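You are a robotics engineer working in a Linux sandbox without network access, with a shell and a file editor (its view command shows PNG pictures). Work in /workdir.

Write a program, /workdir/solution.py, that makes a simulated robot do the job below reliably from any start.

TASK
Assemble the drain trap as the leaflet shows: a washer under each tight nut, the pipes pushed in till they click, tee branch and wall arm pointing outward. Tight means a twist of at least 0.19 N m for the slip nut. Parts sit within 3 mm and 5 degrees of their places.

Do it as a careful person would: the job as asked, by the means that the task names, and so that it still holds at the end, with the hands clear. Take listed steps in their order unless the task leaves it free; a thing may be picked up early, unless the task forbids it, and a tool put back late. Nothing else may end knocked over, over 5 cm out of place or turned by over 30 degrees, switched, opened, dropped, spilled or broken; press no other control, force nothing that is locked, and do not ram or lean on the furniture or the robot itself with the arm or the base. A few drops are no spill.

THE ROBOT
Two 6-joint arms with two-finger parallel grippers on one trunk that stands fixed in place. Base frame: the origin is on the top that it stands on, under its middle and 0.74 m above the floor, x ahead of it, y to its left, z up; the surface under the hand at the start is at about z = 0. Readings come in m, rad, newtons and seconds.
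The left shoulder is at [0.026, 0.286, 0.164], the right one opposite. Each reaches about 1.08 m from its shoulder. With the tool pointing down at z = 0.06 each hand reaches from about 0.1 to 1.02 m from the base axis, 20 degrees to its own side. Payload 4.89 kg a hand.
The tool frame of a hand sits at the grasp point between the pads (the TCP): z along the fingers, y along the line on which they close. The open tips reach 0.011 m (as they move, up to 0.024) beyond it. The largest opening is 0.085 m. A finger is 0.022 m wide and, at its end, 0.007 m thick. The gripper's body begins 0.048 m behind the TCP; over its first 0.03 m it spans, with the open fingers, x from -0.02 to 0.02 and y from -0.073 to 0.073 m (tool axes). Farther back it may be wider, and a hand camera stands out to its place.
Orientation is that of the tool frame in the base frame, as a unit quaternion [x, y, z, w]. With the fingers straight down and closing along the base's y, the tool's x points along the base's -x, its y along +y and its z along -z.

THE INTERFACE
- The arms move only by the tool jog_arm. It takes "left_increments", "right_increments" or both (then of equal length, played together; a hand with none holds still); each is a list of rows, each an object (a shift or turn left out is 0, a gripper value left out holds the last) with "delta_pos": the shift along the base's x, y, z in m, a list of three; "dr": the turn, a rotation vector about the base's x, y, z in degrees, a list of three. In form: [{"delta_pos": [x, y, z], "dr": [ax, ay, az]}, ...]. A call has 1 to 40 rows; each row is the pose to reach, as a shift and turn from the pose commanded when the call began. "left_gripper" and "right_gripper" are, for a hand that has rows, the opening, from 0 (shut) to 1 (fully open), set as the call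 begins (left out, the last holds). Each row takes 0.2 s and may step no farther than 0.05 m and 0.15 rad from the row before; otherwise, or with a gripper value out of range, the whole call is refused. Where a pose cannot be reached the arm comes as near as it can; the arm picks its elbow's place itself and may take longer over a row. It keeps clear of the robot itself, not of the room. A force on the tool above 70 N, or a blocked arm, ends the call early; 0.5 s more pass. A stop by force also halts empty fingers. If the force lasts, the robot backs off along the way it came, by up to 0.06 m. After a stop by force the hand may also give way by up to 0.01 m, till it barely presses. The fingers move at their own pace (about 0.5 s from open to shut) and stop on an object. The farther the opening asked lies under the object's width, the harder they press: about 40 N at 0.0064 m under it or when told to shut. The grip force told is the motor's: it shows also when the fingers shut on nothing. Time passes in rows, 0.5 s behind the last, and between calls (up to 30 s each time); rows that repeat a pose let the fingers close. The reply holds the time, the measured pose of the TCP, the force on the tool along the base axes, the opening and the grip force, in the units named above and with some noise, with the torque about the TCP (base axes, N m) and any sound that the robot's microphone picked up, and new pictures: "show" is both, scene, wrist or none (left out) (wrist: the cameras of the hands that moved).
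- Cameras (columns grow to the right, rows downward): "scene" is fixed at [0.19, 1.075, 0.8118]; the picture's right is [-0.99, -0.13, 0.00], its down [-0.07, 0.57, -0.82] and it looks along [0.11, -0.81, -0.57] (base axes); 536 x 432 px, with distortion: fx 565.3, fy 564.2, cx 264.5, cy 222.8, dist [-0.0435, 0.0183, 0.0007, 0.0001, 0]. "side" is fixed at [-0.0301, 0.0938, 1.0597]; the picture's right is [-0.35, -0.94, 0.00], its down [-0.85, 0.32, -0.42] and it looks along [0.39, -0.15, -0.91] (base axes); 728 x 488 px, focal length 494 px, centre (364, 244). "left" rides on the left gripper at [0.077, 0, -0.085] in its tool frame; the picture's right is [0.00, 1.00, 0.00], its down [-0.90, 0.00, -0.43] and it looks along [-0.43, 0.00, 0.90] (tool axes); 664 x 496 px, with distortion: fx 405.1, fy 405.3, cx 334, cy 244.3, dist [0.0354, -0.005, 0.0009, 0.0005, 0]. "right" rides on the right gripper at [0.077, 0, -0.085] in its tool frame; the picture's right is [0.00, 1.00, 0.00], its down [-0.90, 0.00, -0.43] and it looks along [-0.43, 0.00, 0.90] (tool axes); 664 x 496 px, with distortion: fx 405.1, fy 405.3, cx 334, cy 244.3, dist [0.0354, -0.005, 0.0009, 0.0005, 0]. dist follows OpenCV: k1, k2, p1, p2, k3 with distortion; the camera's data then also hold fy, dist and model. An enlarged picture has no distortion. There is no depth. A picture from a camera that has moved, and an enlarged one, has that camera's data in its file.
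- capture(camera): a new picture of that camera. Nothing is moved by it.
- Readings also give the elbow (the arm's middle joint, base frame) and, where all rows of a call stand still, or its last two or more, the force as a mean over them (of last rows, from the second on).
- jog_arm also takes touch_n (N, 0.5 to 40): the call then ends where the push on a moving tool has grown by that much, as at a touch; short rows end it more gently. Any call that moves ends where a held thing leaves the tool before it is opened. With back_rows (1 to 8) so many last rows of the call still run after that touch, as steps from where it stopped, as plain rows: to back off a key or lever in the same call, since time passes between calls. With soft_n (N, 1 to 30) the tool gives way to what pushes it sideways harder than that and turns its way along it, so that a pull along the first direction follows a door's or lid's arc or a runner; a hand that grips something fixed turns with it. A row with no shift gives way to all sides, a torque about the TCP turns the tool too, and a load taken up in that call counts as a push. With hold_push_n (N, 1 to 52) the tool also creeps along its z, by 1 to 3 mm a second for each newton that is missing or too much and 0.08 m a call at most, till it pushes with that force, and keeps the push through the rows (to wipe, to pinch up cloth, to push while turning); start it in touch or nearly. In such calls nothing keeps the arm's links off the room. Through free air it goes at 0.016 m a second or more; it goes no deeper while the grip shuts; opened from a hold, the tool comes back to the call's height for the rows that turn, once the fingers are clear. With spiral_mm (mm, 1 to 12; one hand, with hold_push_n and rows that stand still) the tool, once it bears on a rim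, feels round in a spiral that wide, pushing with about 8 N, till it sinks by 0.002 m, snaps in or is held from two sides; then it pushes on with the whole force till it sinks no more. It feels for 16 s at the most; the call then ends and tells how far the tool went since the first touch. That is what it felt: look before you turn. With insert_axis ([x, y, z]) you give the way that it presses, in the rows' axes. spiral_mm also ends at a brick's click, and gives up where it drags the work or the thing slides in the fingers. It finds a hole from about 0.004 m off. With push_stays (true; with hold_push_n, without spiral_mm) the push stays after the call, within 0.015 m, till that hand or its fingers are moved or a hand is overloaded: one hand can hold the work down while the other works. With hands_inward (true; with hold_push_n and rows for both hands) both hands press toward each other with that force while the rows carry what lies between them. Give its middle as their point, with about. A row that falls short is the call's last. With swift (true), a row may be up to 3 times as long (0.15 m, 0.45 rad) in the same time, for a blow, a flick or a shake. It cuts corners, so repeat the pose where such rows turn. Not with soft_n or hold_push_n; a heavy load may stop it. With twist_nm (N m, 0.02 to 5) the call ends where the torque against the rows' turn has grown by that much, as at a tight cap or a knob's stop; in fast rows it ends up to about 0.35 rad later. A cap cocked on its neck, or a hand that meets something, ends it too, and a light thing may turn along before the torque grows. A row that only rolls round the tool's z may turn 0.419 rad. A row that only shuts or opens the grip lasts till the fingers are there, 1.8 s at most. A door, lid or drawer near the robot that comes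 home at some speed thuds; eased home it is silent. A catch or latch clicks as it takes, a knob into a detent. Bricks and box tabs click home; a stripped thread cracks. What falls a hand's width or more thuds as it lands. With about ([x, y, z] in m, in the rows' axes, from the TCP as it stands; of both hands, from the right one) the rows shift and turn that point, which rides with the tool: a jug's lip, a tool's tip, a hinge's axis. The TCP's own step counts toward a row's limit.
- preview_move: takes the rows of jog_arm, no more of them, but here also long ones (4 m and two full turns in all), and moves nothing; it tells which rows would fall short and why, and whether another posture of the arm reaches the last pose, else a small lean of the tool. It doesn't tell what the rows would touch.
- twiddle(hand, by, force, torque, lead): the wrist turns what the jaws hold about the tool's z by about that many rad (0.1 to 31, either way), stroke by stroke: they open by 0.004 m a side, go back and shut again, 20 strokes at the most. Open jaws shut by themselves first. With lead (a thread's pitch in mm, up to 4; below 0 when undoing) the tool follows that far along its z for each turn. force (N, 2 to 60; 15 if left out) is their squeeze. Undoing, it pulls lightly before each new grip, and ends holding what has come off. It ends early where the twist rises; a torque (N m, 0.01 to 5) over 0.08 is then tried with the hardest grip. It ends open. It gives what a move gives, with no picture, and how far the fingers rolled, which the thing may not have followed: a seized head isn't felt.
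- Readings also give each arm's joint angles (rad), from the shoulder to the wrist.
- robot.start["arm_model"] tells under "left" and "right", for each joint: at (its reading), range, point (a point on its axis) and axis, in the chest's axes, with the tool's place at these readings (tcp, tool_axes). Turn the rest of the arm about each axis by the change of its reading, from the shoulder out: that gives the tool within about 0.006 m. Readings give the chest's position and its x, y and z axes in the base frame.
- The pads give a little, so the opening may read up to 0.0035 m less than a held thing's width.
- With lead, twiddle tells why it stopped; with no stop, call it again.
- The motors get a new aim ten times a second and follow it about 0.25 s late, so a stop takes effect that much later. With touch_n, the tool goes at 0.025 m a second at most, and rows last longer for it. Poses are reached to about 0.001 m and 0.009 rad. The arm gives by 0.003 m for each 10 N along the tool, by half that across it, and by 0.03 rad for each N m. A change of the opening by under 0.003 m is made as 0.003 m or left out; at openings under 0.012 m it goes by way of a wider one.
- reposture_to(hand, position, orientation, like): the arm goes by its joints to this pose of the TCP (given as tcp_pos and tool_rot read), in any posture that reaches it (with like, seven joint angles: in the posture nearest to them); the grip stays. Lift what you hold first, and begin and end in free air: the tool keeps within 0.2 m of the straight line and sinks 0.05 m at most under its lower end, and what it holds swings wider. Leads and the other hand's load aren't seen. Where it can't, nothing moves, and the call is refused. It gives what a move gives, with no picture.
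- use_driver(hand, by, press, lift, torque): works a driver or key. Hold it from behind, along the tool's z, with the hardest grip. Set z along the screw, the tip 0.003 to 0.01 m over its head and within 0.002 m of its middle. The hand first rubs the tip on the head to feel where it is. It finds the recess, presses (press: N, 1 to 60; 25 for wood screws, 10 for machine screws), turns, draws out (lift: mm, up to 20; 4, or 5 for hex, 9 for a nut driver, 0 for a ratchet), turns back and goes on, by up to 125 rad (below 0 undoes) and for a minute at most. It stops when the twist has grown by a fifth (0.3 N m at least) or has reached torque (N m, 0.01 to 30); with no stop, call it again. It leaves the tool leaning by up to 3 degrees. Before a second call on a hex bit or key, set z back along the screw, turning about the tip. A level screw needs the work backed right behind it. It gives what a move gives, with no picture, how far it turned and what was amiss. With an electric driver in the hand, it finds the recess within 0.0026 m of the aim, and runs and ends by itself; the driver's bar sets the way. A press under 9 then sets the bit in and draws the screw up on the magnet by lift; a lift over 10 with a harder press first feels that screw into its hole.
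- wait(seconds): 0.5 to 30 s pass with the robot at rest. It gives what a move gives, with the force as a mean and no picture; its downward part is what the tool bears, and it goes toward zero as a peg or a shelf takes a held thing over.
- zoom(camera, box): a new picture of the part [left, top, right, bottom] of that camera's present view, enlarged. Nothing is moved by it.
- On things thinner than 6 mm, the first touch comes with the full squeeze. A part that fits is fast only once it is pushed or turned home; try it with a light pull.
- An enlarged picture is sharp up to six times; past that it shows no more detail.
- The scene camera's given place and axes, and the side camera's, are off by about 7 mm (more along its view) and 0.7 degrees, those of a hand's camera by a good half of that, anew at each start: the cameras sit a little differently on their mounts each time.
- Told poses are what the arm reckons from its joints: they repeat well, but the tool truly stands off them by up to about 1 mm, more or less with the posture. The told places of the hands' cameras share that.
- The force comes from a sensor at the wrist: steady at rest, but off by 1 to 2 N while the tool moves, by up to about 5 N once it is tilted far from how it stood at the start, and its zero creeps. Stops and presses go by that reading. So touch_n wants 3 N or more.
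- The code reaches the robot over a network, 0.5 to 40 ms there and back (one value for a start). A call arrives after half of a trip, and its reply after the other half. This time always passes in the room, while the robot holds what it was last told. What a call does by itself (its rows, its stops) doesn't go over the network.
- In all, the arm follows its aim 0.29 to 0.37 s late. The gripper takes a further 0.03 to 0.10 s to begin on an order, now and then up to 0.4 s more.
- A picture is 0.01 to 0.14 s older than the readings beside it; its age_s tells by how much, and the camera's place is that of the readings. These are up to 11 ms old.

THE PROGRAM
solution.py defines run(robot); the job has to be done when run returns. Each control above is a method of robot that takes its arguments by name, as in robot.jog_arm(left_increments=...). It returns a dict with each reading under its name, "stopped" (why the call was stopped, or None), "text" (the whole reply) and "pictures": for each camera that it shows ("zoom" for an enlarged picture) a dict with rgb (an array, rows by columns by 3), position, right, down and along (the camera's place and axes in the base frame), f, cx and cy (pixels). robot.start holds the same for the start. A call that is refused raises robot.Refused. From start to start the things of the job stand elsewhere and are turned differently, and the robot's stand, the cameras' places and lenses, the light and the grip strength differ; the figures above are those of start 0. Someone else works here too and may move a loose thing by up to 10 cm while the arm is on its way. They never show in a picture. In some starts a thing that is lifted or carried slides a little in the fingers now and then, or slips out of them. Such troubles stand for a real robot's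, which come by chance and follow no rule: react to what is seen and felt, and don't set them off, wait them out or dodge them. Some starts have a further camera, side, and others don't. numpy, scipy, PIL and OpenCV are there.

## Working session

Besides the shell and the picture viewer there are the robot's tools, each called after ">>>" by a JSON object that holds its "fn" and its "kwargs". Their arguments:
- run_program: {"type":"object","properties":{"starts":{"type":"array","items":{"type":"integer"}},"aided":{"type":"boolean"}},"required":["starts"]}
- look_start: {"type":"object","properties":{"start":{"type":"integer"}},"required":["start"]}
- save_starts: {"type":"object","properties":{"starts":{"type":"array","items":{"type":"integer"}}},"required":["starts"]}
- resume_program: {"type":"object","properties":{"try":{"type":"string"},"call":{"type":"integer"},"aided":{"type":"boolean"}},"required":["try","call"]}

Start 0 reads:
clock: 0.0
left_tcp_pos: [0.5374, 0.1606, 0.3208]
left_tool_rot: [0.0, 1.0, -0.001, 0.0]
left_wrist_force: [0.0, 0.0, 0.0]
left_torque: [0.0, 0.0, 0.0]
left_grip_width: 0.0851
left_gripper_force: 0.1
left_joint angles: [0.248, 0.084, 0.0, 1.552, 1.634, 1.569, 0.248]
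left_elbow: [0.0922, 0.4051, 0.5881]
right_tcp_pos: [0.5916, -0.3869, 0.3445]
right_tool_rot: [-0.001, 1.0, -0.001, 0.0]
right_wrist_force: [0.0, 0.0, 0.0]
right_torque: [0.0, 0.0, 0.0]
right_grip_width: 0.0851
right_gripper_force: 0.1
right_joint angles: [-0.192, 0.054, 0.0, 1.522, 1.576, 1.573, -0.192]
right_elbow: [0.0841, -0.418, 0.588]
chest position: [0.0, 0.0001, 0.1641]
chest axes: [[1.0, 0.0004, 0.0], [-0.0004, 1.0, 0.0], [0.0, 0.0, 1.0]]
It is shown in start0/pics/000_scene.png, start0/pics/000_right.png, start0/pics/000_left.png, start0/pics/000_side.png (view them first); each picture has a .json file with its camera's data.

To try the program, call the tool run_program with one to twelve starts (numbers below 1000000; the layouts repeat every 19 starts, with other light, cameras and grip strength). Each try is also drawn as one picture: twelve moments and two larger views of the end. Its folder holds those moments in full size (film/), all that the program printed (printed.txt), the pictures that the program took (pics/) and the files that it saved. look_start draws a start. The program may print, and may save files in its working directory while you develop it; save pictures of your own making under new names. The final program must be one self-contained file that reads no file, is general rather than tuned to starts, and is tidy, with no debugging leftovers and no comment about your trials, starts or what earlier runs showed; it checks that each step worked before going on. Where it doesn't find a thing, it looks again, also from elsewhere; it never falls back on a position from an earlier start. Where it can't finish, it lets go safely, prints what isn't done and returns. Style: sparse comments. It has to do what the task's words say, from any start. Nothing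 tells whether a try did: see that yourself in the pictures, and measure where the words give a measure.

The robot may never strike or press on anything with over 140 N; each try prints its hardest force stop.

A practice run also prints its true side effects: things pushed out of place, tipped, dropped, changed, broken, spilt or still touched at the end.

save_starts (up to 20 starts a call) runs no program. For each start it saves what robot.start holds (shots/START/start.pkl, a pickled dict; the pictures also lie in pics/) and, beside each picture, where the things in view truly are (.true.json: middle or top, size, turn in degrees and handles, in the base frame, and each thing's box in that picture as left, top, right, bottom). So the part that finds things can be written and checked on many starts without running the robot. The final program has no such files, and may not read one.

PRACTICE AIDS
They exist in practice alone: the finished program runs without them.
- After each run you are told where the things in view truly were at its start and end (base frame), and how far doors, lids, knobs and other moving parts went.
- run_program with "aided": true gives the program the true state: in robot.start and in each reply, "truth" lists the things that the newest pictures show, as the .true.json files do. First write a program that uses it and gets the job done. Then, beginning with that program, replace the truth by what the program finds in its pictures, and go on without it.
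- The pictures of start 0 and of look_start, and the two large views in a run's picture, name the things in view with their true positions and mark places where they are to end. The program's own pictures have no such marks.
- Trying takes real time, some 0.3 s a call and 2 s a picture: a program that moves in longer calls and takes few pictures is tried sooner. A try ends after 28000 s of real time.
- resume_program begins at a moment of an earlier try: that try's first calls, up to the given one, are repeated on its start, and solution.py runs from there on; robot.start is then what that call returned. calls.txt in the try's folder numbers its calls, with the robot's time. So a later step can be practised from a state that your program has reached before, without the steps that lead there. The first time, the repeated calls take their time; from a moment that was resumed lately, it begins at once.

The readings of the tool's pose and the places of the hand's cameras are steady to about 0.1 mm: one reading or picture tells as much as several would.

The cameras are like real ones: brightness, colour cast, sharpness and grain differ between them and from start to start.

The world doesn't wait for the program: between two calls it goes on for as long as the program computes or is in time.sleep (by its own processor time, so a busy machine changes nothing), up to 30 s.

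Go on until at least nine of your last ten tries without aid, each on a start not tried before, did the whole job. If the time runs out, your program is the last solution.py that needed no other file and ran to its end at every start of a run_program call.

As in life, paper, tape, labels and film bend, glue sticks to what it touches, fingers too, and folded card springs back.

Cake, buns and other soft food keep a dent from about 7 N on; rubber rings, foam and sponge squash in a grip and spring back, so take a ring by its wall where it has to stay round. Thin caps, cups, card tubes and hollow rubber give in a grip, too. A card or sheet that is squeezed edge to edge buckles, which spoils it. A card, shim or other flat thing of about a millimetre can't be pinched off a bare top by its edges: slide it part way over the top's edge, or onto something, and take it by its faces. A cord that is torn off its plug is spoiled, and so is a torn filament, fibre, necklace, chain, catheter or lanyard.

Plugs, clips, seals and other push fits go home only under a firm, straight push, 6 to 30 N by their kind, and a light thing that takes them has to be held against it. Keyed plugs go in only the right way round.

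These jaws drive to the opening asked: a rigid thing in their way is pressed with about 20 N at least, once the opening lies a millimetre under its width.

```bash
cd /workdir; ls -laR . | head -60; cat start0/pics/*.json; nproc; free -g; python3 -c "import cv2, scipy, numpy; print(cv2.__version__, scipy.__version__, numpy.__version__)"; pip list 2>/dev/null
```

```text
.:
total 16
drwxr-xr-x  4 agent agent 4096 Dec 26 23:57 .
drwxr-xr-x 22 root  root  4096 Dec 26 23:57 ..
drwxr-xr-x  2 agent agent 4096 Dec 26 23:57 pics
drwxr-xr-x  3 agent agent 4096 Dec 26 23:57 start0

./pics:
total 8
drwxr-xr-x 2 agent agent 4096 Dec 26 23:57 .
drwxr-xr-x 4 agent agent 4096 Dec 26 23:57 ..

./start0:
total 12
drwxr-xr-x 3 agent agent 4096 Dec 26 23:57 .
drwxr-xr-x 4 agent agent 4096 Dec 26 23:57 ..
drwxr-xr-x 2 agent agent 4096 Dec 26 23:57 pics

./start0/pics:
total 1768
drwxr-xr-x 2 agent agent   4096 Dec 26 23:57 .
drwxr-xr-x 3 agent agent   4096 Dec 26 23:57 ..
-rw-r--r-- 1 agent agent    274 Jan  1  1970 000_left.json
-rw-r--r-- 1 agent agent 392633 Jan  1  1970 000_left.png
-rw-r--r-- 1 agent agent    275 Jan  1  1970 000_right.json
-rw-r--r-- 1 agent agent 469088 Jan  1  1970 000_right.png
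-rw-r--r-- 1 agent agent    273 Jan  1  1970 000_scene.json
-rw-r--r-- 1 agent agent 365722 Jan  1  1970 000_scene.png
-rw-r--r-- 1 agent agent    199 Jan  1  1970 000_side.json
-rw-r--r-- 1 agent agent 549104 Jan  1  1970 000_side.png
{"position": [0.4612, 0.1604, 0.4061], "right": [0.0014, 1.0, -0.0004], "down": [0.9028, -0.0011, 0.4301], "along": [0.4301, -0.0011, -0.9028], "f": 405.1, "cx": 334.0, "cy": 244.3, "fy": 405.3, "dist": [0.0354, -0.005, 0.0009, 0.0005, 0], "model": "radial", "age_s": 0.039}{"position": [0.5149, -0.3867, 0.4294], "right": [-0.0004, 1.0, -0.0008], "down": [0.9023, 0.0007, 0.4309], "along": [0.4309, -0.0006, -0.9023], "f": 405.1, "cx": 334.0, "cy": 244.3, "fy": 405.3, "dist": [0.0354, -0.005, 0.0009, 0.0005, 0], "model": "radial", "age_s": 0.042}{"position": [0.19, 1.075, 0.8118], "right": [-0.9916, -0.1291, 0.0], "down": [-0.0741, 0.5693, -0.8188], "along": [0.1057, -0.812, -0.5741], "f": 565.3, "cx": 264.5, "cy": 222.8, "fy": 564.2, "dist": [-0.0435, 0.0183, 0.0007, 0.0001, 0], "model": "radial", "age_s": 0.083}{"position": [-0.0301, 0.0938, 1.0597], "right": [-0.3534, -0.9355, 0.0], "down": [-0.8494, 0.3209, -0.4189], "along": [0.3918, -0.148, -0.9081], "f": 494.0, "cx": 364.0, "cy": 244.0, "age_s": 0.071}2
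               total        used        free      shared  buff/cache   available
Mem:               3           0           3           0           0           3
Swap:              0           0           0
4.12.0 1.16.1 2.3.5
```

View /workdir/start0/pics/000_scene.png

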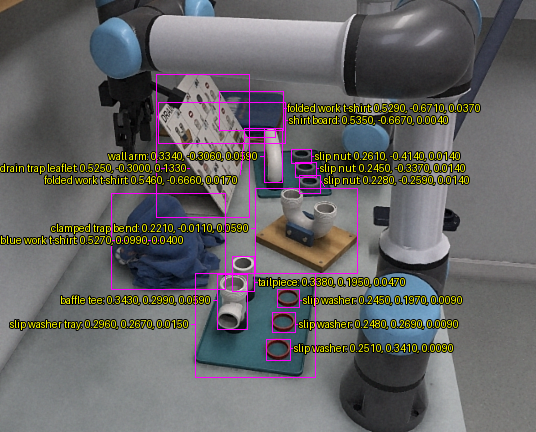

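View /workdir/start0/pics/000_side.png

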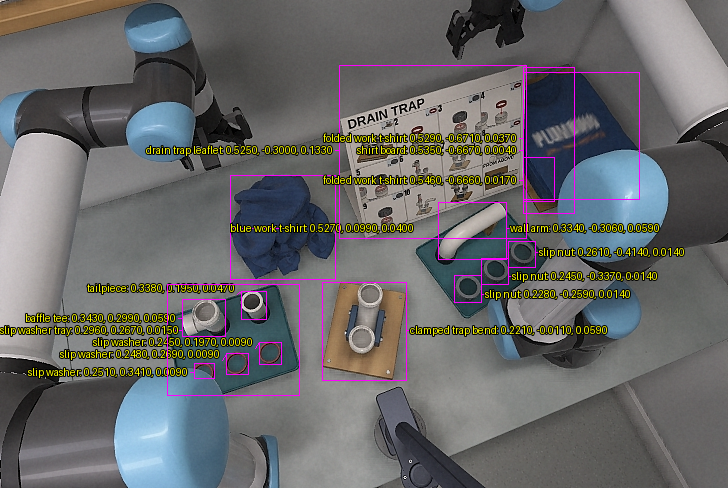

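View /workdir/start0/pics/000_left.png

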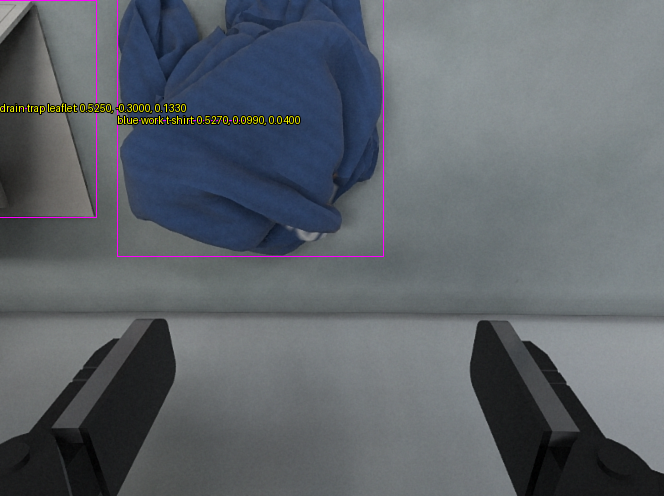

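View /workdir/start0/pics/000_right.png

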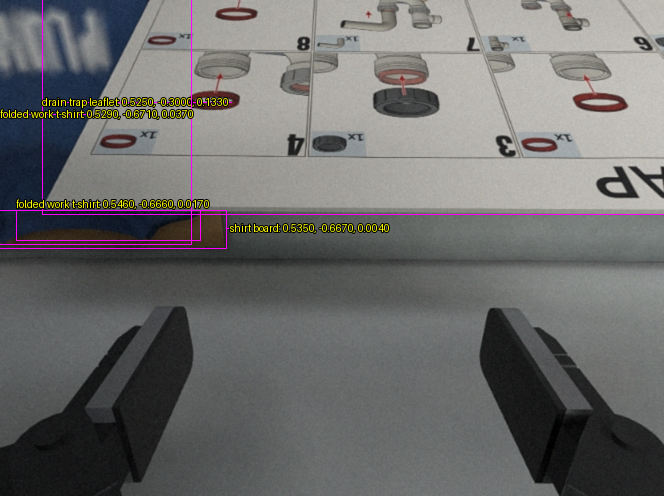

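>>> {"fn": "save_starts", "kwargs": {"starts": [0,1,2,3,4,5,6,7,8,9,10,11,12,13,14,15,16,17,18]}}

```text
shots/0: start.pkl, pics/000_scene.true.json, pics/000_right.true.json, pics/000_left.true.json, pics/000_side.true.json
shots/1: start.pkl, pics/000_scene.true.json, pics/000_right.true.json, pics/000_left.true.json, pics/000_side.true.json
shots/2: start.pkl, pics/000_scene.true.json, pics/000_right.true.json, pics/000_left.true.json, pics/000_side.true.json
shots/3: start.pkl, pics/000_scene.true.json, pics/000_right.true.json, pics/000_left.true.json, pics/000_side.true.json
shots/4: start.pkl, pics/000_scene.true.json, pics/000_right.true.json, pics/000_left.true.json, pics/000_side.true.json
shots/5: start.pkl, pics/000_scene.true.json, pics/000_right.true.json, pics/000_left.true.json, pics/000_side.true.json
shots/6: start.pkl, pics/000_scene.true.json, pics/000_right.true.json, pics/000_left.true.json, pics/000_side.true.json
shots/7: start.pkl, pics/000_scene.true.json, pics/000_right.true.json, pics/000_left.true.json, pics/000_side.true.json
shots/8: start.pkl, pics/000_scene.true.json, pics/000_right.true.json, pics/000_left.true.json, pics/000_side.true.json
shots/9: start.pkl, pics/000_scene.true.json, pics/000_right.true.json, pics/000_left.true.json, pics/000_side.true.json
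shots/10: start.pkl, pics/000_scene.true.json, pics/000_right.true.json, pics/000_left.true.json, pics/000_side.true.json
shots/11: start.pkl, pics/000_scene.true.json, pics/000_right.true.json, pics/000_left.true.json, pics/000_side.true.json
shots/12: start.pkl, pics/000_scene.true.json, pics/000_right.true.json, pics/000_left.true.json, pics/000_side.true.json
shots/13: start.pkl, pics/000_scene.true.json, pics/000_right.true.json, pics/000_left.true.json, pics/000_side.true.json
shots/14: start.pkl, pics/000_scene.true.json, pics/000_right.true.json, pics/000_left.true.json, pics/000_side.true.json
shots/15: start.pkl, pics/000_scene.true.json, pics/000_right.true.json, pics/000_left.true.json, pics/000_side.true.json
shots/16: start.pkl, pics/000_scene.true.json, pics/000_right.true.json, pics/000_left.true.json, pics/000_side.true.json
shots/17: start.pkl, pics/000_scene.true.json, pics/000_right.true.json, pics/000_left.true.json, pics/000_side.true.json
shots/18: start.pkl, pics/000_scene.true.json, pics/000_right.true.json, pics/000_left.true.json, pics/000_side.true.json
```

```bash
cd /workdir; ls shots/0 shots/0/pics; cat shots/0/pics/000_side.true.json; python3 -c "
import pickle
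d=pickle.load(open('shots/0/start.pkl','rb'))
for k,v in d.items():
    if k=='pictures':
        for c,p in v.items(): print(c,{a:(b if a!='rgb' else b.shape) for a,b in p.items()})
    else: print(k,v)
"
```

```text
shots/0:
pics
start.pkl

shots/0/pics:
000_left.json
000_left.png
000_left.true.json
000_right.json
000_right.png
000_right.true.json
000_scene.json
000_scene.png
000_scene.true.json
000_side.json
000_side.png
000_side.true.json
{"time_s": 0.0, "things": [{"name": "clamped trap bend", "centre": [0.221, -0.011, 0.059], "size": [0.19, 0.15, 0.118], "yaw": -31.0, "tilt": 0, "foot_top_z": [0.0, 0.118], "box": [322, 282, 406, 380]}, {"name": "slip washer", "centre": [0.251, 0.341, 0.009], "size": [0.044, 0.044, 0.009], "yaw": -92.0, "tilt": 0, "foot_top_z": [0.004, 0.013], "box": [194, 363, 214, 378]}, {"name": "slip washer", "centre": [0.248, 0.269, 0.009], "size": [0.044, 0.044, 0.009], "yaw": -92.0, "tilt": 0, "foot_top_z": [0.004, 0.013], "box": [226, 353, 248, 374]}, {"name": "slip washer", "centre": [0.245, 0.197, 0.009], "size": [0.044, 0.044, 0.009], "yaw": -92.0, "tilt": 0, "foot_top_z": [0.004, 0.013], "box": [259, 342, 281, 364]}, {"name": "slip nut", "centre": [0.228, -0.259, 0.014], "size": [0.057, 0.057, 0.02], "yaw": -78.0, "tilt": 0, "foot_top_z": [0.004, 0.024], "box": [454, 275, 481, 302]}, {"name": "slip nut", "centre": [0.245, -0.337, 0.014], "size": [0.057, 0.057, 0.02], "yaw": -78.0, "tilt": 0, "foot_top_z": [0.004, 0.024], "box": [481, 258, 508, 284]}, {"name": "baffle tee", "centre": [0.343, 0.299, 0.059], "size": [0.077, 0.05, 0.11], "yaw": -92.0, "tilt": 0, "foot_top_z": [0.004, 0.114], "box": [182, 299, 225, 336]}, {"name": "wall arm", "centre": [0.334, -0.306, 0.059], "size": [0.154, 0.038, 0.109], "yaw": -78.0, "tilt": 0, "foot_top_z":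 [0.004, 0.113], "box": [438, 202, 506, 259]}, {"name": "slip nut", "centre": [0.261, -0.414, 0.014], "size": [0.057, 0.057, 0.02], "yaw": -78.0, "tilt": 0, "foot_top_z": [0.004, 0.024], "box": [508, 241, 535, 267]}, {"name": "tailpiece", "centre": [0.338, 0.195, 0.047], "size": [0.045, 0.045, 0.085], "yaw": -92.0, "tilt": 0, "foot_top_z": [0.004, 0.089], "box": [241, 291, 266, 319]}, {"name": "blue work t-shirt", "centre": [0.527, 0.099, 0.04], "corners": [[0.417, 0.18, 0.014], [0.426, -0.005, 0.002], [0.613, 0.002, 0.012], [0.579, 0.195, 0.001]], "top_z": 0.138, "own_corners": [[0.41, 0.109, 0.002], [0.538, 0.117, 0.002], [0.426, -0.005, 0.002], [0.454, 0.169, 0.001]], "lies_open": 0.13, "neck": [0.661, 0.075, 0.005], "box": [230, 175, 335, 279]}, {"name": "drain trap leaflet", "centre": [0.525, -0.3, 0.133], "size": [0.42, 0.193, 0.265], "yaw": -90.0, "tilt": 0, "foot_top_z": [0.0, 0.265], "box": [339, 65, 526, 238]}, {"name": "slip washer tray", "centre": [0.296, 0.267, 0.015], "size": [0.25, 0.2, 0.03], "yaw": -92.0, "tilt": 0, "foot_top_z": [0.0, 0.03], "box": [167, 284, 299, 395]}, {"name": "folded work t-shirt", "centre": [0.529, -0.671, 0.037], "size": [0.286, 0.372, 0.02], "yaw": -89.0, "tilt": 0, "foot_top_z": [0.028, 0.047], "box": [523, 72, 639, 199]}, {"name": "folded work t-shirt", "centre": [0.546, -0.666, 0.017], "size": [0.286, 0.372, 0.02], "yaw": -91.0, "tilt": 0, "foot_top_z": [0.004, 0.03], "box": [523, 157, 554, 201]}, {"name": "shirt board", "centre": [0.535, -0.667, 0.004], "size": [0.31, 0.38, 0.008], "yaw": -90.0, "tilt": 0, "foot_top_z": [0.0, 0.008], "box": [523, 67, 574, 213]}]}stopped None
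text clock: 0.0
left_tcp_pos: [0.5374, 0.1606, 0.3208]
left_tool_rot: [0.0, 1.0, -0.001, 0.0]
left_wrist_force: [0.0, 0.0, 0.0]
left_torque: [0.0, 0.0, 0.0]
left_grip_width: 0.0851
left_gripper_force: 0.1
left_joint angles: [0.248, 0.084, 0.0, 1.552, 1.634, 1.569, 0.248]
left_elbow: [0.0922, 0.4051, 0.5881]
right_tcp_pos: [0.5916, -0.3869, 0.3445]
right_tool_rot: [-0.001, 1.0, -0.001, 0.0]
right_wrist_force: [0.0, 0.0, 0.0]
right_torque: [0.0, 0.0, 0.0]
right_grip_width: 0.0851
right_gripper_force: 0.1
right_joint angles: [-0.192, 0.054, 0.0, 1.522, 1.576, 1.573, -0.192]
right_elbow: [0.0841, -0.418, 0.588]
chest position: [0.0, 0.0001, 0.1641]
chest axes: [[1.0, 0.0004, 0.0], [-0.0004, 1.0, 0.0], [0.0, 0.0, 1.0]]
clock 0.0
left_tcp_pos [0.5374, 0.1606, 0.3208]
left_tool_rot [0.0, 1.0, -0.001, 0.0]
left_wrist_force [0.0, 0.0, 0.0]
left_torque [0.0, 0.0, 0.0]
left_grip_width 0.0851
left_gripper_force 0.1
left_joint angles [0.248, 0.084, 0.0, 1.552, 1.634, 1.569, 0.248]
left_elbow [0.0922, 0.4051, 0.5881]
right_tcp_pos [0.5916, -0.3869, 0.3445]
right_tool_rot [-0.001, 1.0, -0.001, 0.0]
right_wrist_force [0.0, 0.0, 0.0]
right_torque [0.0, 0.0, 0.0]
right_grip_width 0.0851
right_gripper_force 0.1
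right_joint angles [-0.192, 0.054, 0.0, 1.522, 1.576, 1.573, -0.192]
right_elbow [0.0841, -0.418, 0.588]
chest position [0.0, 0.0001, 0.1641]
chest axes [[1.0, 0.0004, 0.0], [-0.0004, 1.0, 0.0], [0.0, 0.0, 1.0]]
scene {'position': array([0.19  , 1.075 , 0.8118]), 'right': array([-0.9916, -0.1291,  0.    ]), 'down': array([-0.0741,  0.5693, -0.8188]), 'along': array([ 0.1057, -0.812 , -0.5741]), 'f': 565.3, 'cx': 264.5, 'cy': 222.8, 'fy': 564.2, 'dist': array([-0.0435,  0.0183,  0.0007,  0.0001,  0.    ]), 'model': 'radial', 'age_s': 0.083, 'rgb': (432, 536, 3)}
right {'position': array([ 0.5149, -0.3867,  0.4294]), 'right': array([-4.e-04,  1.e+00, -8.e-04]), 'down': array([9.023e-01, 7.000e-04, 4.309e-01]), 'along': array([ 4.309e-01, -6.000e-04, -9.023e-01]), 'f': 405.1, 'cx': 334.0, 'cy': 244.3, 'fy': 405.3, 'dist': array([ 0.0354, -0.005 ,  0.0009,  0.0005,  0.    ]), 'model': 'radial', 'age_s': 0.042, 'rgb': (496, 664, 3)}
left {'position': array([0.4612, 0.1604, 0.4061]), 'right': array([ 1.4e-03,  1.0e+00, -4.0e-04]), 'down': array([ 0.9028, -0.0011,  0.4301]), 'along': array([ 0.4301, -0.0011, -0.9028]), 'f': 405.1, 'cx': 334.0, 'cy': 244.3, 'fy': 405.3, 'dist': array([ 0.0354, -0.005 ,  0.0009,  0.0005,  0.    ]), 'model': 'radial', 'age_s': 0.039, 'rgb': (496, 664, 3)}
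side {'position': array([-0.0301,  0.0938,  1.0597]), 'right': array([-0.3534, -0.9355,  0.    ]), 'down': array([-0.8494,  0.3209, -0.4189]), 'along': array([ 0.3918, -0.148 , -0.9081]), 'f': 494.0, 'cx': 364.0, 'cy': 244.0, 'age_s': 0.071, 'rgb': (488, 728, 3)}
arm_model {'left': {'at': [0.24836, 0.0829, 0.0, 1.55125, 1.63433, 1.56923, 0.24731], 'range': [[-2.96706, 2.96706], [-1.65806, 1.95477], [0.0, 0.0], [0.03491, 2.86234], [-1.15192, 4.76475], [-2.96706, 2.96706], [-3.05433, 3.05433]], 'point': [[0.06, 0.42, 0.0], [0.0261, 0.2862, 0.0], [0.0261, 0.2862, 0.0], [0.0924, 0.4046, 0.4236], [0.4716, 0.3084, 0.3988], [0.4404, 0.1853, 0.3988], [0.5373, 0.1606, 0.2988]], 'axis': [[0.0, 0.0, -1.0], [0.2458, 0.9693, 0.0], [0.0, 0.0, 0.0], [0.2458, 0.9693, 0.0], [-0.2458, -0.9693, 0.0], [0.9693, -0.2458, 0.0002], [0.0002, 0.0015, 1.0]], 'slides': [False, False, False, False, False, False, False], 'tcp': [0.5373, 0.1604, 0.1567], 'tool_axes': [[-1.0, 0.001, 0.0001], [0.001, 1.0, -0.0015], [-0.0002, -0.0015, -1.0]]}, 'right': {'at': [-0.19181, 0.0548, 0.0, 1.52105, 1.57673, 1.57237, -0.19251], 'range': [[-2.96706, 2.96706], [-1.65806, 1.95477], [0.0, 0.0], [0.03491, 2.86234], [-1.15192, 4.76475], [-2.96706, 2.96706], [-3.05433, 3.05433]], 'point': [[0.06, -0.42, 0.0], [0.0863, -0.2845, 0.0], [0.0863, -0.2845, 0.0], [0.0842, -0.4176, 0.4244], [0.469, -0.4923, 0.4224], [0.4932, -0.3676, 0.4224], [0.5914, -0.3869, 0.3225]], 'axis': [[0.0, 0.0, 1.0], [0.1907, 0.9817, 0.0], [0.0, 0.0, 0.0], [0.1907, 0.9817, 0.0], [-0.1907, -0.9817, 0.0], [-0.9817, 0.1907, -0.0009], [0.0006, -0.0017, -1.0]], 'slides': [False, False, False, False, False, False, False], 'tcp': [0.5915, -0.3871, 0.1805], 'tool_axes': [[-1.0, -0.0007, -0.0006], [-0.0007, 1.0, -0.0017], [0.0006, -0.0017, -1.0]]}}
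```

```bash
cd /workdir; cat > lay.py <<'E'
import json,glob,pickle
for s in range(19):
    T={}
    for f in glob.glob(f'shots/{s}/pics/*.true.json'):
        for t in json.load(open(f))['things']:
            T[(t['name'],tuple(t['centre']))]=t
    d=pickle.load(open(f'shots/{s}/start.pkl','rb'))
    print('==',s,list(d['pictures']),d['left_tcp_pos'],d['right_tcp_pos'],d['chest position'], d['pictures']['scene']['position'],d['pictures']['scene']['rgb'].shape,d['pictures']['left']['rgb'].shape,d['pictures']['left']['f'])
    for k in sorted(T):
        t=T[k]
        print('  ',t['name'],t['centre'],t.get('size'),t.get('yaw'))
E
python3 lay.py
```

```text
== 0 ['scene', 'right', 'left', 'side'] [0.5374, 0.1606, 0.3208] [0.5916, -0.3869, 0.3445] [0.0, 0.0001, 0.1641] [0.19   1.075  0.8118] (432, 536, 3) (496, 664, 3) 405.1
   baffle tee [0.343, 0.299, 0.059] [0.077, 0.05, 0.11] -92.0
   blue work t-shirt [0.527, 0.099, 0.04] None None
   clamped trap bend [0.221, -0.011, 0.059] [0.19, 0.15, 0.118] -31.0
   drain trap leaflet [0.525, -0.3, 0.133] [0.42, 0.193, 0.265] -90.0
   folded work t-shirt [0.529, -0.671, 0.037] [0.286, 0.372, 0.02] -89.0
   folded work t-shirt [0.546, -0.666, 0.017] [0.286, 0.372, 0.02] -91.0
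   shirt board [0.535, -0.667, 0.004] [0.31, 0.38, 0.008] -90.0
   slip nut [0.228, -0.259, 0.014] [0.057, 0.057, 0.02] -78.0
   slip nut [0.245, -0.337, 0.014] [0.057, 0.057, 0.02] -78.0
   slip nut [0.261, -0.414, 0.014] [0.057, 0.057, 0.02] -78.0
   slip washer [0.245, 0.197, 0.009] [0.044, 0.044, 0.009] -92.0
   slip washer [0.248, 0.269, 0.009] [0.044, 0.044, 0.009] -92.0
   slip washer [0.251, 0.341, 0.009] [0.044, 0.044, 0.009] -92.0
   slip washer tray [0.296, 0.267, 0.015] [0.25, 0.2, 0.03] -92.0
   tailpiece [0.338, 0.195, 0.047] [0.045, 0.045, 0.085] -92.0
   wall arm [0.334, -0.306, 0.059] [0.154, 0.038, 0.109] -78.0
== 1 ['scene', 'right', 'left', 'side'] [0.5643, 0.2379, 0.332] [0.6322, -0.3682, 0.322] [0.0, 0.0, 0.1639] [ 0.3481 -0.6491  0.8916] (432, 536, 3) (496, 664, 3) 405.1
   baffle tee [0.316, 0.288, 0.059] [0.077, 0.05, 0.11] -92.0
   blue work t-shirt [0.527, 0.099, 0.04] None None
   clamped trap bend [0.304, -0.002, 0.059] [0.19, 0.15, 0.118] 84.0
   disposer motor leaflet [0.629, 0.345, 0.813] [0.42, 0.193, 0.265] -90.0
   drain trap leaflet [0.52, -0.297, 0.133] [0.42, 0.193, 0.265] -92.0
   folded work t-shirt [0.529, -0.671, 0.037] [0.286, 0.372, 0.02] -89.0
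   folded work t-shirt [0.546, -0.666, 0.017] [0.286, 0.372, 0.02] -91.0
   slip nut [0.214, -0.226, 0.014] [0.057, 0.057, 0.02] -77.0
   slip nut [0.231, -0.303, 0.014] [0.057, 0.057, 0.02] -77.0
   slip nut [0.248, -0.38, 0.014] [0.057, 0.057, 0.02] -77.0
   slip washer [0.22, 0.185, 0.009] [0.044, 0.044, 0.009] -92.0
   slip washer [0.222, 0.257, 0.009] [0.044, 0.044, 0.009] -92.0
   slip washer [0.225, 0.329, 0.009] [0.044, 0.044, 0.009] -92.0
   slip washer tray [0.27, 0.256, 0.015] [0.25, 0.2, 0.03] -92.0
   tailpiece [0.313, 0.184, 0.047] [0.045, 0.045, 0.085] -92.0
   wall arm [0.32, -0.271, 0.059] [0.154, 0.038, 0.109] -77.0
== 2 ['scene', 'right', 'left', 'side'] [0.5262, 0.1937, 0.3596] [0.4342, -0.1922, 0.3665] [0.0, -0.0001, 0.1639] [ 0.4385 -0.7027  0.7442] (432, 536, 3) (496, 664, 3) 405.1
   baffle tee [0.329, 0.31, 0.059] [0.077, 0.05, 0.11] -80.0
   blue work t-shirt [0.527, 0.098, 0.04] None None
   clamped trap bend [0.252, -0.009, 0.059] [0.19, 0.15, 0.118] 80.0
   drain trap leaflet [0.512, -0.265, 0.133] [0.42, 0.193, 0.265] -90.0
   grinding chamber leaflet [0.629, -0.115, 0.813] [0.42, 0.193, 0.265] -90.0
   slip nut [0.242, -0.247, 0.014] [0.057, 0.057, 0.02] -88.0
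   slip nut [0.244, -0.325, 0.014] [0.057, 0.057, 0.02] -88.0
   slip nut [0.247, -0.404, 0.014] [0.057, 0.057, 0.02] -88.0
   slip nut tray [0.288, -0.324, 0.038] [0.25, 0.2, 0.075] -88.0
   slip washer [0.231, 0.332, 0.009] [0.044, 0.044, 0.009] -80.0
   slip washer [0.243, 0.261, 0.009] [0.044, 0.044, 0.009] -80.0
   slip washer [0.255, 0.19, 0.009] [0.044, 0.044, 0.009] -80.0
   slip washer tray [0.29, 0.269, 0.015] [0.25, 0.2, 0.03] -80.0
   tailpiece [0.346, 0.207, 0.047] [0.045, 0.045, 0.085] -80.0
   wall arm [0.338, -0.31, 0.059] [0.154, 0.038, 0.109] -88.0
== 3 ['scene', 'right', 'left', 'side'] [0.5278, 0.1901, 0.2613] [0.6062, -0.3368, 0.3069] [0.0, 0.0, 0.1641] [0.0662 1.373  0.9954] (432, 536, 3) (496, 664, 3) 405.1
   baffle tee [0.324, 0.291, 0.059] [0.077, 0.05, 0.11] -90.0
   blue work t-shirt [0.527, 0.099, 0.04] None None
   clamped trap bend [0.264, -0.029, 0.059] [0.19, 0.15, 0.118] -13.0
   drain trap leaflet [0.539, -0.289, 0.133] [0.42, 0.193, 0.265] -93.0
   folded work t-shirt [0.529, -0.671, 0.037] [0.286, 0.372, 0.02] -89.0
   folded work t-shirt [0.546, -0.666, 0.017] [0.286, 0.372, 0.02] -91.0
   slip nut [0.213, -0.378, 0.014] [0.057, 0.057, 0.02] -101.0
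   slip nut [0.229, -0.301, 0.014] [0.057, 0.057, 0.02] -101.0
   slip nut [0.244, -0.223, 0.014] [0.057, 0.057, 0.02] -101.0
   slip nut tray [0.272, -0.309, 0.038] [0.25, 0.2, 0.075] -101.0
   slip washer [0.23, 0.186, 0.009] [0.044, 0.044, 0.009] -90.0
   slip washer [0.231, 0.258, 0.009] [0.044, 0.044, 0.009] -90.0
   slip washer [0.231, 0.33, 0.009] [0.044, 0.044, 0.009] -90.0
   slip washer tray [0.279, 0.257, 0.015] [0.25, 0.2, 0.03] -90.0
   tailpiece [0.323, 0.187, 0.047] [0.045, 0.045, 0.085] -90.0
   wall arm [0.323, -0.307, 0.059] [0.154, 0.038, 0.109] -101.0
== 4 ['scene', 'right', 'left', 'side'] [0.5612, 0.0034, 0.351] [0.4411, -0.3468, 0.3591] [0.0001, -0.0001, 0.1639] [0.1847 0.6722 0.6383] (432, 536, 3) (496, 664, 3) 405.1
   baffle tee [0.291, 0.241, 0.059] [0.077, 0.05, 0.11] -89.0
   blue work t-shirt [0.477, 0.048, 0.04] None None
   clamped trap bend [0.17, -0.09, 0.059] [0.19, 0.15, 0.118] 1.0
   drain trap leaflet [0.484, -0.338, 0.133] [0.42, 0.193, 0.265] -92.0
   slip nut [0.201, -0.289, 0.014] [0.057, 0.057, 0.02] -86.0
   slip nut [0.206, -0.368, 0.014] [0.057, 0.057, 0.02] -86.0
   slip nut [0.212, -0.447, 0.014] [0.057, 0.057, 0.02] -86.0
   slip nut tray [0.25, -0.365, 0.038] [0.25, 0.2, 0.075] -86.0
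   slip washer [0.197, 0.277, 0.009] [0.044, 0.044, 0.009] -89.0
   slip washer [0.199, 0.205, 0.009] [0.044, 0.044, 0.009] -89.0
   slip washer [0.201, 0.133, 0.009] [0.044, 0.044, 0.009] -89.0
   tailpiece [0.294, 0.138, 0.047] [0.045, 0.045, 0.085] -89.0
   wall arm [0.299, -0.349, 0.059] [0.154, 0.038, 0.109] -86.0
== 5 ['scene', 'right', 'left', 'side'] [0.5366, 0.1623, 0.3549] [0.4919, -0.2699, 0.3617] [-0.0002, 0.0001, 0.1641] [0.2853 0.6987 0.7073] (432, 536, 3) (496, 664, 3) 405.1
   baffle tee [0.321, 0.286, 0.059] [0.077, 0.05, 0.11] -94.0
   blue work t-shirt [0.527, 0.098, 0.04] None None
   clamped trap bend [0.309, -0.004, 0.059] [0.19, 0.15, 0.118] -91.0
   drain trap leaflet [0.523, -0.295, 0.133] [0.42, 0.193, 0.265] -88.0
   slip nut [0.23, -0.402, 0.014] [0.057, 0.057, 0.02] -92.0
   slip nut [0.233, -0.323, 0.014] [0.057, 0.057, 0.02] -92.0
   slip nut [0.236, -0.244, 0.014] [0.057, 0.057, 0.02] -92.0
   slip nut tray [0.277, -0.325, 0.038] [0.25, 0.2, 0.075] -92.0
   slip washer [0.221, 0.188, 0.009] [0.044, 0.044, 0.009] -94.0
   slip washer [0.226, 0.259, 0.009] [0.044, 0.044, 0.009] -94.0
   slip washer [0.231, 0.331, 0.009] [0.044, 0.044, 0.009] -94.0
   slip washer tray [0.274, 0.256, 0.015] [0.25, 0.2, 0.03] -94.0
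   tailpiece [0.314, 0.183, 0.047] [0.045, 0.045, 0.085] -94.0
   wall arm [0.327, -0.315, 0.059] [0.154, 0.038, 0.109] -92.0
== 6 ['scene', 'right', 'left', 'side'] [0.5351, 0.1689, 0.3339] [0.5291, -0.4278, 0.2702] [0.0002, -0.0002, 0.164] [0.3174 0.9215 0.9549] (432, 536, 3) (496, 664, 3) 405.1
   baffle tee [0.343, 0.253, 0.059] [0.077, 0.05, 0.11] -90.0
   blue work t-shirt [0.527, 0.049, 0.04] None None
   clamped trap bend [0.212, -0.051, 0.059] [0.19, 0.15, 0.118] 94.0
   drain trap leaflet [0.516, -0.32, 0.133] [0.42, 0.193, 0.265] -96.0
   folded work t-shirt [0.529, -0.721, 0.037] [0.286, 0.372, 0.02] -89.0
   folded work t-shirt [0.546, -0.716, 0.017] [0.286, 0.372, 0.02] -91.0
   shirt board [0.535, -0.717, 0.004] [0.31, 0.38, 0.008] -90.0
   slip nut [0.23, -0.407, 0.014] [0.057, 0.057, 0.02] -92.0
   slip nut [0.232, -0.328, 0.014] [0.057, 0.057, 0.02] -92.0
   slip nut [0.234, -0.249, 0.014] [0.057, 0.057, 0.02] -92.0
   slip nut tray [0.276, -0.329, 0.038] [0.25, 0.2, 0.075] -92.0
   slip washer [0.25, 0.219, 0.009] [0.044, 0.044, 0.009] -90.0
   slip washer [0.25, 0.291, 0.009] [0.044, 0.044, 0.009] -90.0
   slip washer [0.251, 0.147, 0.009] [0.044, 0.044, 0.009] -90.0
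   tailpiece [0.344, 0.15, 0.047] [0.045, 0.045, 0.085] -90.0
   wall arm [0.326, -0.319, 0.059] [0.154, 0.038, 0.109] -92.0
== 7 ['scene', 'right', 'left', 'side'] [0.5369, 0.1643, 0.3359] [0.6171, -0.2789, 0.3401] [-0.0001, -0.0001, 0.1639] [-0.0987 -0.0086  0.8328] (432, 536, 3) (496, 664, 3) 405.1
   baffle tee [0.335, 0.284, 0.059] [0.077, 0.05, 0.11] -90.0
   blue work t-shirt [0.527, 0.098, 0.04] None None
   clamped trap bend [0.186, -0.021, 0.059] [0.19, 0.15, 0.118] 49.0
   drain trap leaflet [0.512, -0.293, 0.133] [0.42, 0.193, 0.265] -93.0
   slip nut [0.209, -0.392, 0.014] [0.057, 0.057, 0.02] -98.0
   slip nut [0.219, -0.314, 0.014] [0.057, 0.057, 0.02] -98.0
   slip nut [0.23, -0.236, 0.014] [0.057, 0.057, 0.02] -98.0
   slip washer [0.242, 0.178, 0.009] [0.044, 0.044, 0.009] -90.0
   slip washer [0.242, 0.25, 0.009] [0.044, 0.044, 0.009] -90.0
   slip washer [0.242, 0.322, 0.009] [0.044, 0.044, 0.009] -90.0
   slip washer tray [0.29, 0.25, 0.015] [0.25, 0.2, 0.03] -90.0
   tailpiece [0.335, 0.18, 0.047] [0.045, 0.045, 0.085] -90.0
   wall arm [0.314, -0.315, 0.059] [0.154, 0.038, 0.109] -98.0
== 8 ['scene', 'right', 'left', 'side'] [0.5488, 0.1178, 0.341] [0.4943, -0.2653, 0.3565] [-0.0001, 0.0001, 0.164] [0.3124 0.7105 0.6517] (432, 536, 3) (496, 664, 3) 405.1
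   baffle tee [0.315, 0.304, 0.059] [0.077, 0.05, 0.11] -81.0
   blue work t-shirt [0.527, 0.098, 0.04] None None
   clamped trap bend [0.218, -0.031, 0.059] [0.19, 0.15, 0.118] -140.0
   drain trap leaflet [0.542, -0.262, 0.133] [0.42, 0.193, 0.265] -92.0
   slip nut [0.247, -0.396, 0.014] [0.057, 0.057, 0.02] -94.0
   slip nut [0.253, -0.317, 0.014] [0.057, 0.057, 0.02] -94.0
   slip nut [0.259, -0.239, 0.014] [0.057, 0.057, 0.02] -94.0
   slip nut tray [0.297, -0.321, 0.038] [0.25, 0.2, 0.075] -94.0
   slip washer [0.217, 0.327, 0.009] [0.044, 0.044, 0.009] -81.0
   slip washer [0.229, 0.255, 0.009] [0.044, 0.044, 0.009] -81.0
   slip washer [0.241, 0.184, 0.009] [0.044, 0.044, 0.009] -81.0
   tailpiece [0.332, 0.202, 0.047] [0.045, 0.045, 0.085] -81.0
   wall arm [0.348, -0.312, 0.059] [0.154, 0.038, 0.109] -94.0
== 9 ['scene', 'right', 'left', 'side'] [0.5308, 0.1834, 0.3408] [0.68, -0.3417, 0.2739] [0.0001, 0.0, 0.164] [-0.0936 -0.0121  0.8375] (432, 536, 3) (496, 664, 3) 405.1
   baffle tee [0.321, 0.301, 0.059] [0.077, 0.05, 0.11] -90.0
   blue work t-shirt [0.527, 0.098, 0.04] None None
   clamped trap bend [0.273, 0.008, 0.059] [0.19, 0.15, 0.118] 167.0
   drain trap leaflet [0.53, -0.289, 0.133] [0.42, 0.193, 0.265] -88.0
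   folded work t-shirt [0.529, -0.671, 0.037] [0.286, 0.372, 0.02] -89.0
   folded work t-shirt [0.546, -0.666, 0.017] [0.286, 0.372, 0.02] -91.0
   shirt board [0.535, -0.667, 0.004] [0.31, 0.38, 0.008] -90.0
   slip nut [0.241, -0.251, 0.014] [0.057, 0.057, 0.02] -82.0
   slip nut [0.252, -0.329, 0.014] [0.057, 0.057, 0.02] -82.0
   slip nut [0.263, -0.408, 0.014] [0.057, 0.057, 0.02] -82.0
   slip washer [0.228, 0.196, 0.009] [0.044, 0.044, 0.009] -90.0
   slip washer [0.228, 0.268, 0.009] [0.044, 0.044, 0.009] -90.0
   slip washer [0.228, 0.34, 0.009] [0.044, 0.044, 0.009] -90.0
   slip washer tray [0.276, 0.268, 0.015] [0.25, 0.2, 0.03] -90.0
   tailpiece [0.321, 0.198, 0.047] [0.045, 0.045, 0.085] -90.0
   wall arm [0.343, -0.304, 0.059] [0.154, 0.038, 0.109] -82.0
== 10 ['scene', 'right', 'left', 'side'] [0.5883, 0.1416, 0.3236] [0.5049, -0.2455, 0.332] [0.0, -0.0, 0.1641] [-0.0954 -0.0018  0.8351] (432, 536, 3) (496, 664, 3) 405.1
   baffle tee [0.341, 0.289, 0.059] [0.077, 0.05, 0.11] -91.0
   blue work t-shirt [0.527, 0.098, 0.04] None None
   clamped trap bend [0.264, -0.019, 0.059] [0.19, 0.15, 0.118] 175.0
   drain trap leaflet [0.52, -0.254, 0.133] [0.42, 0.193, 0.265] -88.0
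   slip nut [0.223, -0.398, 0.014] [0.057, 0.057, 0.02] -98.0
   slip nut [0.234, -0.319, 0.014] [0.057, 0.057, 0.02] -98.0
   slip nut [0.245, -0.241, 0.014] [0.057, 0.057, 0.02] -98.0
   slip nut tray [0.278, -0.325, 0.038] [0.25, 0.2, 0.075] -98.0
   slip washer [0.247, 0.185, 0.009] [0.044, 0.044, 0.009] -91.0
   slip washer [0.248, 0.257, 0.009] [0.044, 0.044, 0.009] -91.0
   slip washer [0.248, 0.329, 0.009] [0.044, 0.044, 0.009] -91.0
   slip washer tray [0.296, 0.256, 0.015] [0.25, 0.2, 0.03] -91.0
   tailpiece [0.34, 0.185, 0.047] [0.045, 0.045, 0.085] -91.0
   wall arm [0.329, -0.32, 0.059] [0.154, 0.038, 0.109] -98.0
== 11 ['scene', 'right', 'left', 'side'] [0.5237, 0.1992, 0.2967] [0.4895, -0.2741, 0.33] [-0.0001, -0.0001, 0.1639] [-0.0988 -0.0062  0.8325] (432, 536, 3) (496, 664, 3) 405.1
   baffle tee [0.347, 0.306, 0.059] [0.077, 0.05, 0.11] -88.0
   blue work t-shirt [0.527, 0.098, 0.04] None None
   clamped trap bend [0.186, -0.024, 0.059] [0.19, 0.15, 0.118] 69.0
   drain trap leaflet [0.531, -0.291, 0.133] [0.42, 0.193, 0.265] -92.0
   slip nut [0.237, -0.39, 0.014] [0.057, 0.057, 0.02] -98.0
   slip nut [0.248, -0.311, 0.014] [0.057, 0.057, 0.02] -98.0
   slip nut [0.259, -0.233, 0.014] [0.057, 0.057, 0.02] -98.0
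   slip nut tray [0.292, -0.317, 0.038] [0.25, 0.2, 0.075] -98.0
   slip washer [0.252, 0.341, 0.009] [0.044, 0.044, 0.009] -88.0
   slip washer [0.255, 0.269, 0.009] [0.044, 0.044, 0.009] -88.0
   slip washer [0.257, 0.197, 0.009] [0.044, 0.044, 0.009] -88.0
   slip washer tray [0.303, 0.271, 0.015] [0.25, 0.2, 0.03] -88.0
   tailpiece [0.35, 0.203, 0.047] [0.045, 0.045, 0.085] -88.0
   wall arm [0.343, -0.312, 0.059] [0.154, 0.038, 0.109] -98.0
== 12 ['scene', 'right', 'left', 'side'] [0.4748, -0.0102, 0.2807] [0.3393, -0.7174, 0.326] [-0.0, -0.0001, 0.164] [-0.0979 -0.0168  0.8347] (432, 536, 3) (496, 664, 3) 405.1
   baffle tee [0.273, 0.236, 0.059] [0.077, 0.05, 0.11] -91.0
   blue work t-shirt [0.477, 0.049, 0.04] None None
   clamped trap bend [0.172, -0.064, 0.059] [0.19, 0.15, 0.118] 61.0
   drain trap leaflet [0.493, -0.334, 0.133] [0.42, 0.193, 0.265] -93.0
   folded work t-shirt [0.479, -0.721, 0.037] [0.286, 0.372, 0.02] -89.0
   folded work t-shirt [0.496, -0.716, 0.017] [0.286, 0.372, 0.02] -91.0
   shirt board [0.485, -0.717, 0.004] [0.31, 0.38, 0.008] -90.0
   slip nut [0.191, -0.275, 0.014] [0.057, 0.057, 0.02] -84.0
   slip nut [0.199, -0.354, 0.014] [0.057, 0.057, 0.02] -84.0
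   slip nut [0.208, -0.432, 0.014] [0.057, 0.057, 0.02] -84.0
   slip washer [0.178, 0.132, 0.009] [0.044, 0.044, 0.009] -91.0
   slip washer [0.179, 0.204, 0.009] [0.044, 0.044, 0.009] -91.0
   slip washer [0.181, 0.276, 0.009] [0.044, 0.044, 0.009] -91.0
   slip washer tray [0.227, 0.203, 0.015] [0.25, 0.2, 0.03] -91.0
   tailpiece [0.271, 0.132, 0.047] [0.045, 0.045, 0.085] -91.0
   wall arm [0.291, -0.332, 0.059] [0.154, 0.038, 0.109] -84.0
== 13 ['scene', 'right', 'left', 'side'] [0.561, 0.0085, 0.3174] [0.3641, -0.7184, 0.3447] [0.0001, 0.0001, 0.1641] [0.3539 0.8233 1.5898] (432, 536, 3) (496, 664, 3) 405.1
   baffle tee [0.297, 0.245, 0.059] [0.077, 0.05, 0.11] -87.0
   blue work t-shirt [0.477, 0.049, 0.04] None None
   clamped trap bend [0.217, -0.081, 0.059] [0.19, 0.15, 0.118] -13.0
   drain trap leaflet [0.493, -0.336, 0.133] [0.42, 0.193, 0.265] -85.0
   folded work t-shirt [0.479, -0.721, 0.037] [0.286, 0.372, 0.02] -89.0
   folded work t-shirt [0.496, -0.716, 0.017] [0.286, 0.372, 0.02] -91.0
   shirt board [0.485, -0.717, 0.004] [0.31, 0.38, 0.008] -90.0
   slip nut [0.196, -0.271, 0.014] [0.057, 0.057, 0.02] -86.0
   slip nut [0.202, -0.35, 0.014] [0.057, 0.057, 0.02] -86.0
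   slip nut [0.208, -0.428, 0.014] [0.057, 0.057, 0.02] -86.0
   slip washer [0.202, 0.278, 0.009] [0.044, 0.044, 0.009] -87.0
   slip washer [0.207, 0.206, 0.009] [0.044, 0.044, 0.009] -87.0
   slip washer [0.211, 0.134, 0.009] [0.044, 0.044, 0.009] -87.0
   tailpiece [0.303, 0.141, 0.047] [0.045, 0.045, 0.085] -87.0
   wall arm [0.295, -0.33, 0.059] [0.154, 0.038, 0.109] -86.0
== 14 ['scene', 'right', 'left', 'side'] [0.6414, 0.2334, 0.2631] [0.5907, -0.3396, 0.322] [0.0, -0.0002, 0.1639] [-0.0969 -0.0078  0.8341] (432, 536, 3) (496, 664, 3) 405.1
   baffle tee [0.329, 0.289, 0.059] [0.077, 0.05, 0.11] -90.0
   blue work t-shirt [0.527, 0.099, 0.04] None None
   clamped trap bend [0.194, -0.008, 0.059] [0.19, 0.15, 0.118] -99.0
   drain trap leaflet [0.515, -0.3, 0.133] [0.42, 0.193, 0.265] -90.0
   folded work t-shirt [0.529, -0.671, 0.037] [0.286, 0.372, 0.02] -89.0
   folded work t-shirt [0.546, -0.666, 0.017] [0.286, 0.372, 0.02] -91.0
   slip nut [0.219, -0.404, 0.014] [0.057, 0.057, 0.02] -99.0
   slip nut [0.231, -0.326, 0.014] [0.057, 0.057, 0.02] -99.0
   slip nut [0.244, -0.248, 0.014] [0.057, 0.057, 0.02] -99.0
   slip nut tray [0.275, -0.333, 0.038] [0.25, 0.2, 0.075] -99.0
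   slip washer [0.236, 0.184, 0.009] [0.044, 0.044, 0.009] -90.0
   slip washer [0.236, 0.256, 0.009] [0.044, 0.044, 0.009] -90.0
   slip washer [0.236, 0.328, 0.009] [0.044, 0.044, 0.009] -90.0
   slip washer tray [0.284, 0.256, 0.015] [0.25, 0.2, 0.03] -90.0
   tailpiece [0.329, 0.186, 0.047] [0.045, 0.045, 0.085] -90.0
   wall arm [0.326, -0.329, 0.059] [0.154, 0.038, 0.109] -99.0
== 15 ['scene', 'right', 'left', 'side'] [0.5736, 0.2252, 0.2862] [0.4922, -0.269, 0.2707] [-0.0, -0.0003, 0.1641] [0.2377 0.7146 1.1712] (432, 536, 3) (496, 664, 3) 405.1
   baffle tee [0.323, 0.303, 0.059] [0.077, 0.05, 0.11] -83.0
   blue work t-shirt [0.527, 0.098, 0.04] None None
   clamped trap bend [0.24, 0.003, 0.059] [0.19, 0.15, 0.118] 159.0
   drain trap leaflet [0.524, -0.29, 0.133] [0.42, 0.193, 0.265] -93.0
   slip nut [0.224, -0.249, 0.014] [0.057, 0.057, 0.02] -81.0
   slip nut [0.237, -0.327, 0.014] [0.057, 0.057, 0.02] -81.0
   slip nut [0.25, -0.405, 0.014] [0.057, 0.057, 0.02] -81.0
   slip nut tray [0.281, -0.32, 0.038] [0.25, 0.2, 0.075] -81.0
   slip washer [0.226, 0.331, 0.009] [0.044, 0.044, 0.009] -83.0
   slip washer [0.234, 0.259, 0.009] [0.044, 0.044, 0.009] -83.0
   slip washer [0.243, 0.188, 0.009] [0.044, 0.044, 0.009] -83.0
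   slip washer tray [0.282, 0.265, 0.015] [0.25, 0.2, 0.03] -83.0
   tailpiece [0.335, 0.201, 0.047] [0.045, 0.045, 0.085] -83.0
   wall arm [0.328, -0.299, 0.059] [0.154, 0.038, 0.109] -81.0
== 16 ['scene', 'right', 'left', 'side'] [0.5588, -0.0509, 0.3165] [0.4877, -0.6346, 0.3365] [0.0001, -0.0001, 0.1639] [-0.098  -0.0094  0.8334] (432, 536, 3) (496, 664, 3) 405.1
   baffle tee [0.338, 0.181, 0.059] [0.077, 0.05, 0.11] -94.0
   blue work t-shirt [0.527, -0.001, 0.04] None None
   clamped trap bend [0.187, -0.121, 0.059] [0.19, 0.15, 0.118] 0.0
   drain trap leaflet [0.526, -0.385, 0.133] [0.42, 0.193, 0.265] -90.0
   folded work t-shirt [0.529, -0.771, 0.037] [0.286, 0.372, 0.02] -89.0
   folded work t-shirt [0.546, -0.766, 0.017] [0.286, 0.372, 0.02] -91.0
   shirt board [0.535, -0.767, 0.004] [0.31, 0.38, 0.008] -90.0
   slip nut [0.248, -0.298, 0.014] [0.057, 0.057, 0.02] -84.0
   slip nut [0.256, -0.376, 0.014] [0.057, 0.057, 0.02] -84.0
   slip nut [0.264, -0.455, 0.014] [0.057, 0.057, 0.02] -84.0
   slip washer [0.239, 0.081, 0.009] [0.044, 0.044, 0.009] -94.0
   slip washer [0.243, 0.153, 0.009] [0.044, 0.044, 0.009] -94.0
   slip washer [0.248, 0.225, 0.009] [0.044, 0.044, 0.009] -94.0
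   tailpiece [0.332, 0.077, 0.047] [0.045, 0.045, 0.085] -94.0
   wall arm [0.348, -0.355, 0.059] [0.154, 0.038, 0.109] -84.0
== 17 ['scene', 'right', 'left', 'side'] [0.5325, 0.1763, 0.3536] [0.5261, -0.1947, 0.3535] [-0.0001, 0.0, 0.164] [-0.5194  0.9138  1.2824] (432, 536, 3) (496, 664, 3) 405.1
   baffle tee [0.35, 0.286, 0.059] [0.077, 0.05, 0.11] -92.0
   blue work t-shirt [0.527, 0.098, 0.04] None None
   clamped trap bend [0.227, -0.007, 0.059] [0.19, 0.15, 0.118] 144.0
   disposer motor leaflet [0.629, 0.345, 0.813] [0.42, 0.193, 0.265] -90.0
   drain trap leaflet [0.514, -0.271, 0.133] [0.42, 0.193, 0.265] -89.0
   grinding chamber leaflet [0.629, -0.115, 0.813] [0.42, 0.193, 0.265] -90.0
   slip nut [0.227, -0.218, 0.014] [0.057, 0.057, 0.02] -88.0
   slip nut [0.231, -0.297, 0.014] [0.057, 0.057, 0.02] -88.0
   slip nut [0.234, -0.376, 0.014] [0.057, 0.057, 0.02] -88.0
   slip nut tray [0.275, -0.295, 0.038] [0.25, 0.2, 0.075] -88.0
   slip washer [0.254, 0.184, 0.009] [0.044, 0.044, 0.009] -92.0
   slip washer [0.256, 0.256, 0.009] [0.044, 0.044, 0.009] -92.0
   slip washer [0.259, 0.328, 0.009] [0.044, 0.044, 0.009] -92.0
   slip washer tray [0.304, 0.254, 0.015] [0.25, 0.2, 0.03] -92.0
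   tailpiece [0.347, 0.182, 0.047] [0.045, 0.045, 0.085] -92.0
   wall arm [0.324, -0.281, 0.059] [0.154, 0.038, 0.109] -88.0
== 18 ['scene', 'right', 'left', 'side'] [0.5452, 0.1299, 0.2622] [0.5736, -0.2881, 0.297] [-0.0001, -0.0001, 0.1641] [0.0532 0.6805 0.68  ] (432, 536, 3) (496, 664, 3) 405.1
   baffle tee [0.32, 0.287, 0.059] [0.077, 0.05, 0.11] -88.0
   blue work t-shirt [0.527, 0.098, 0.04] None None
   clamped trap bend [0.231, -0.04, 0.059] [0.19, 0.15, 0.118] -81.0
   drain trap leaflet [0.536, -0.263, 0.133] [0.42, 0.193, 0.265] -100.0
   slip nut [0.232, -0.21, 0.014] [0.057, 0.057, 0.02] -90.0
   slip nut [0.233, -0.368, 0.014] [0.057, 0.057, 0.02] -90.0
   slip nut [0.233, -0.289, 0.014] [0.057, 0.057, 0.02] -90.0
   slip nut tray [0.277, -0.289, 0.038] [0.25, 0.2, 0.075] -90.0
   slip washer [0.225, 0.322, 0.009] [0.044, 0.044, 0.009] -88.0
   slip washer [0.228, 0.25, 0.009] [0.044, 0.044, 0.009] -88.0
   slip washer [0.231, 0.179, 0.009] [0.044, 0.044, 0.009] -88.0
   slip washer tray [0.276, 0.252, 0.015] [0.25, 0.2, 0.03] -88.0
   tailpiece [0.323, 0.184, 0.047] [0.045, 0.045, 0.085] -88.0
   wall arm [0.327, -0.277, 0.059] [0.154, 0.038, 0.109] -90.0
```

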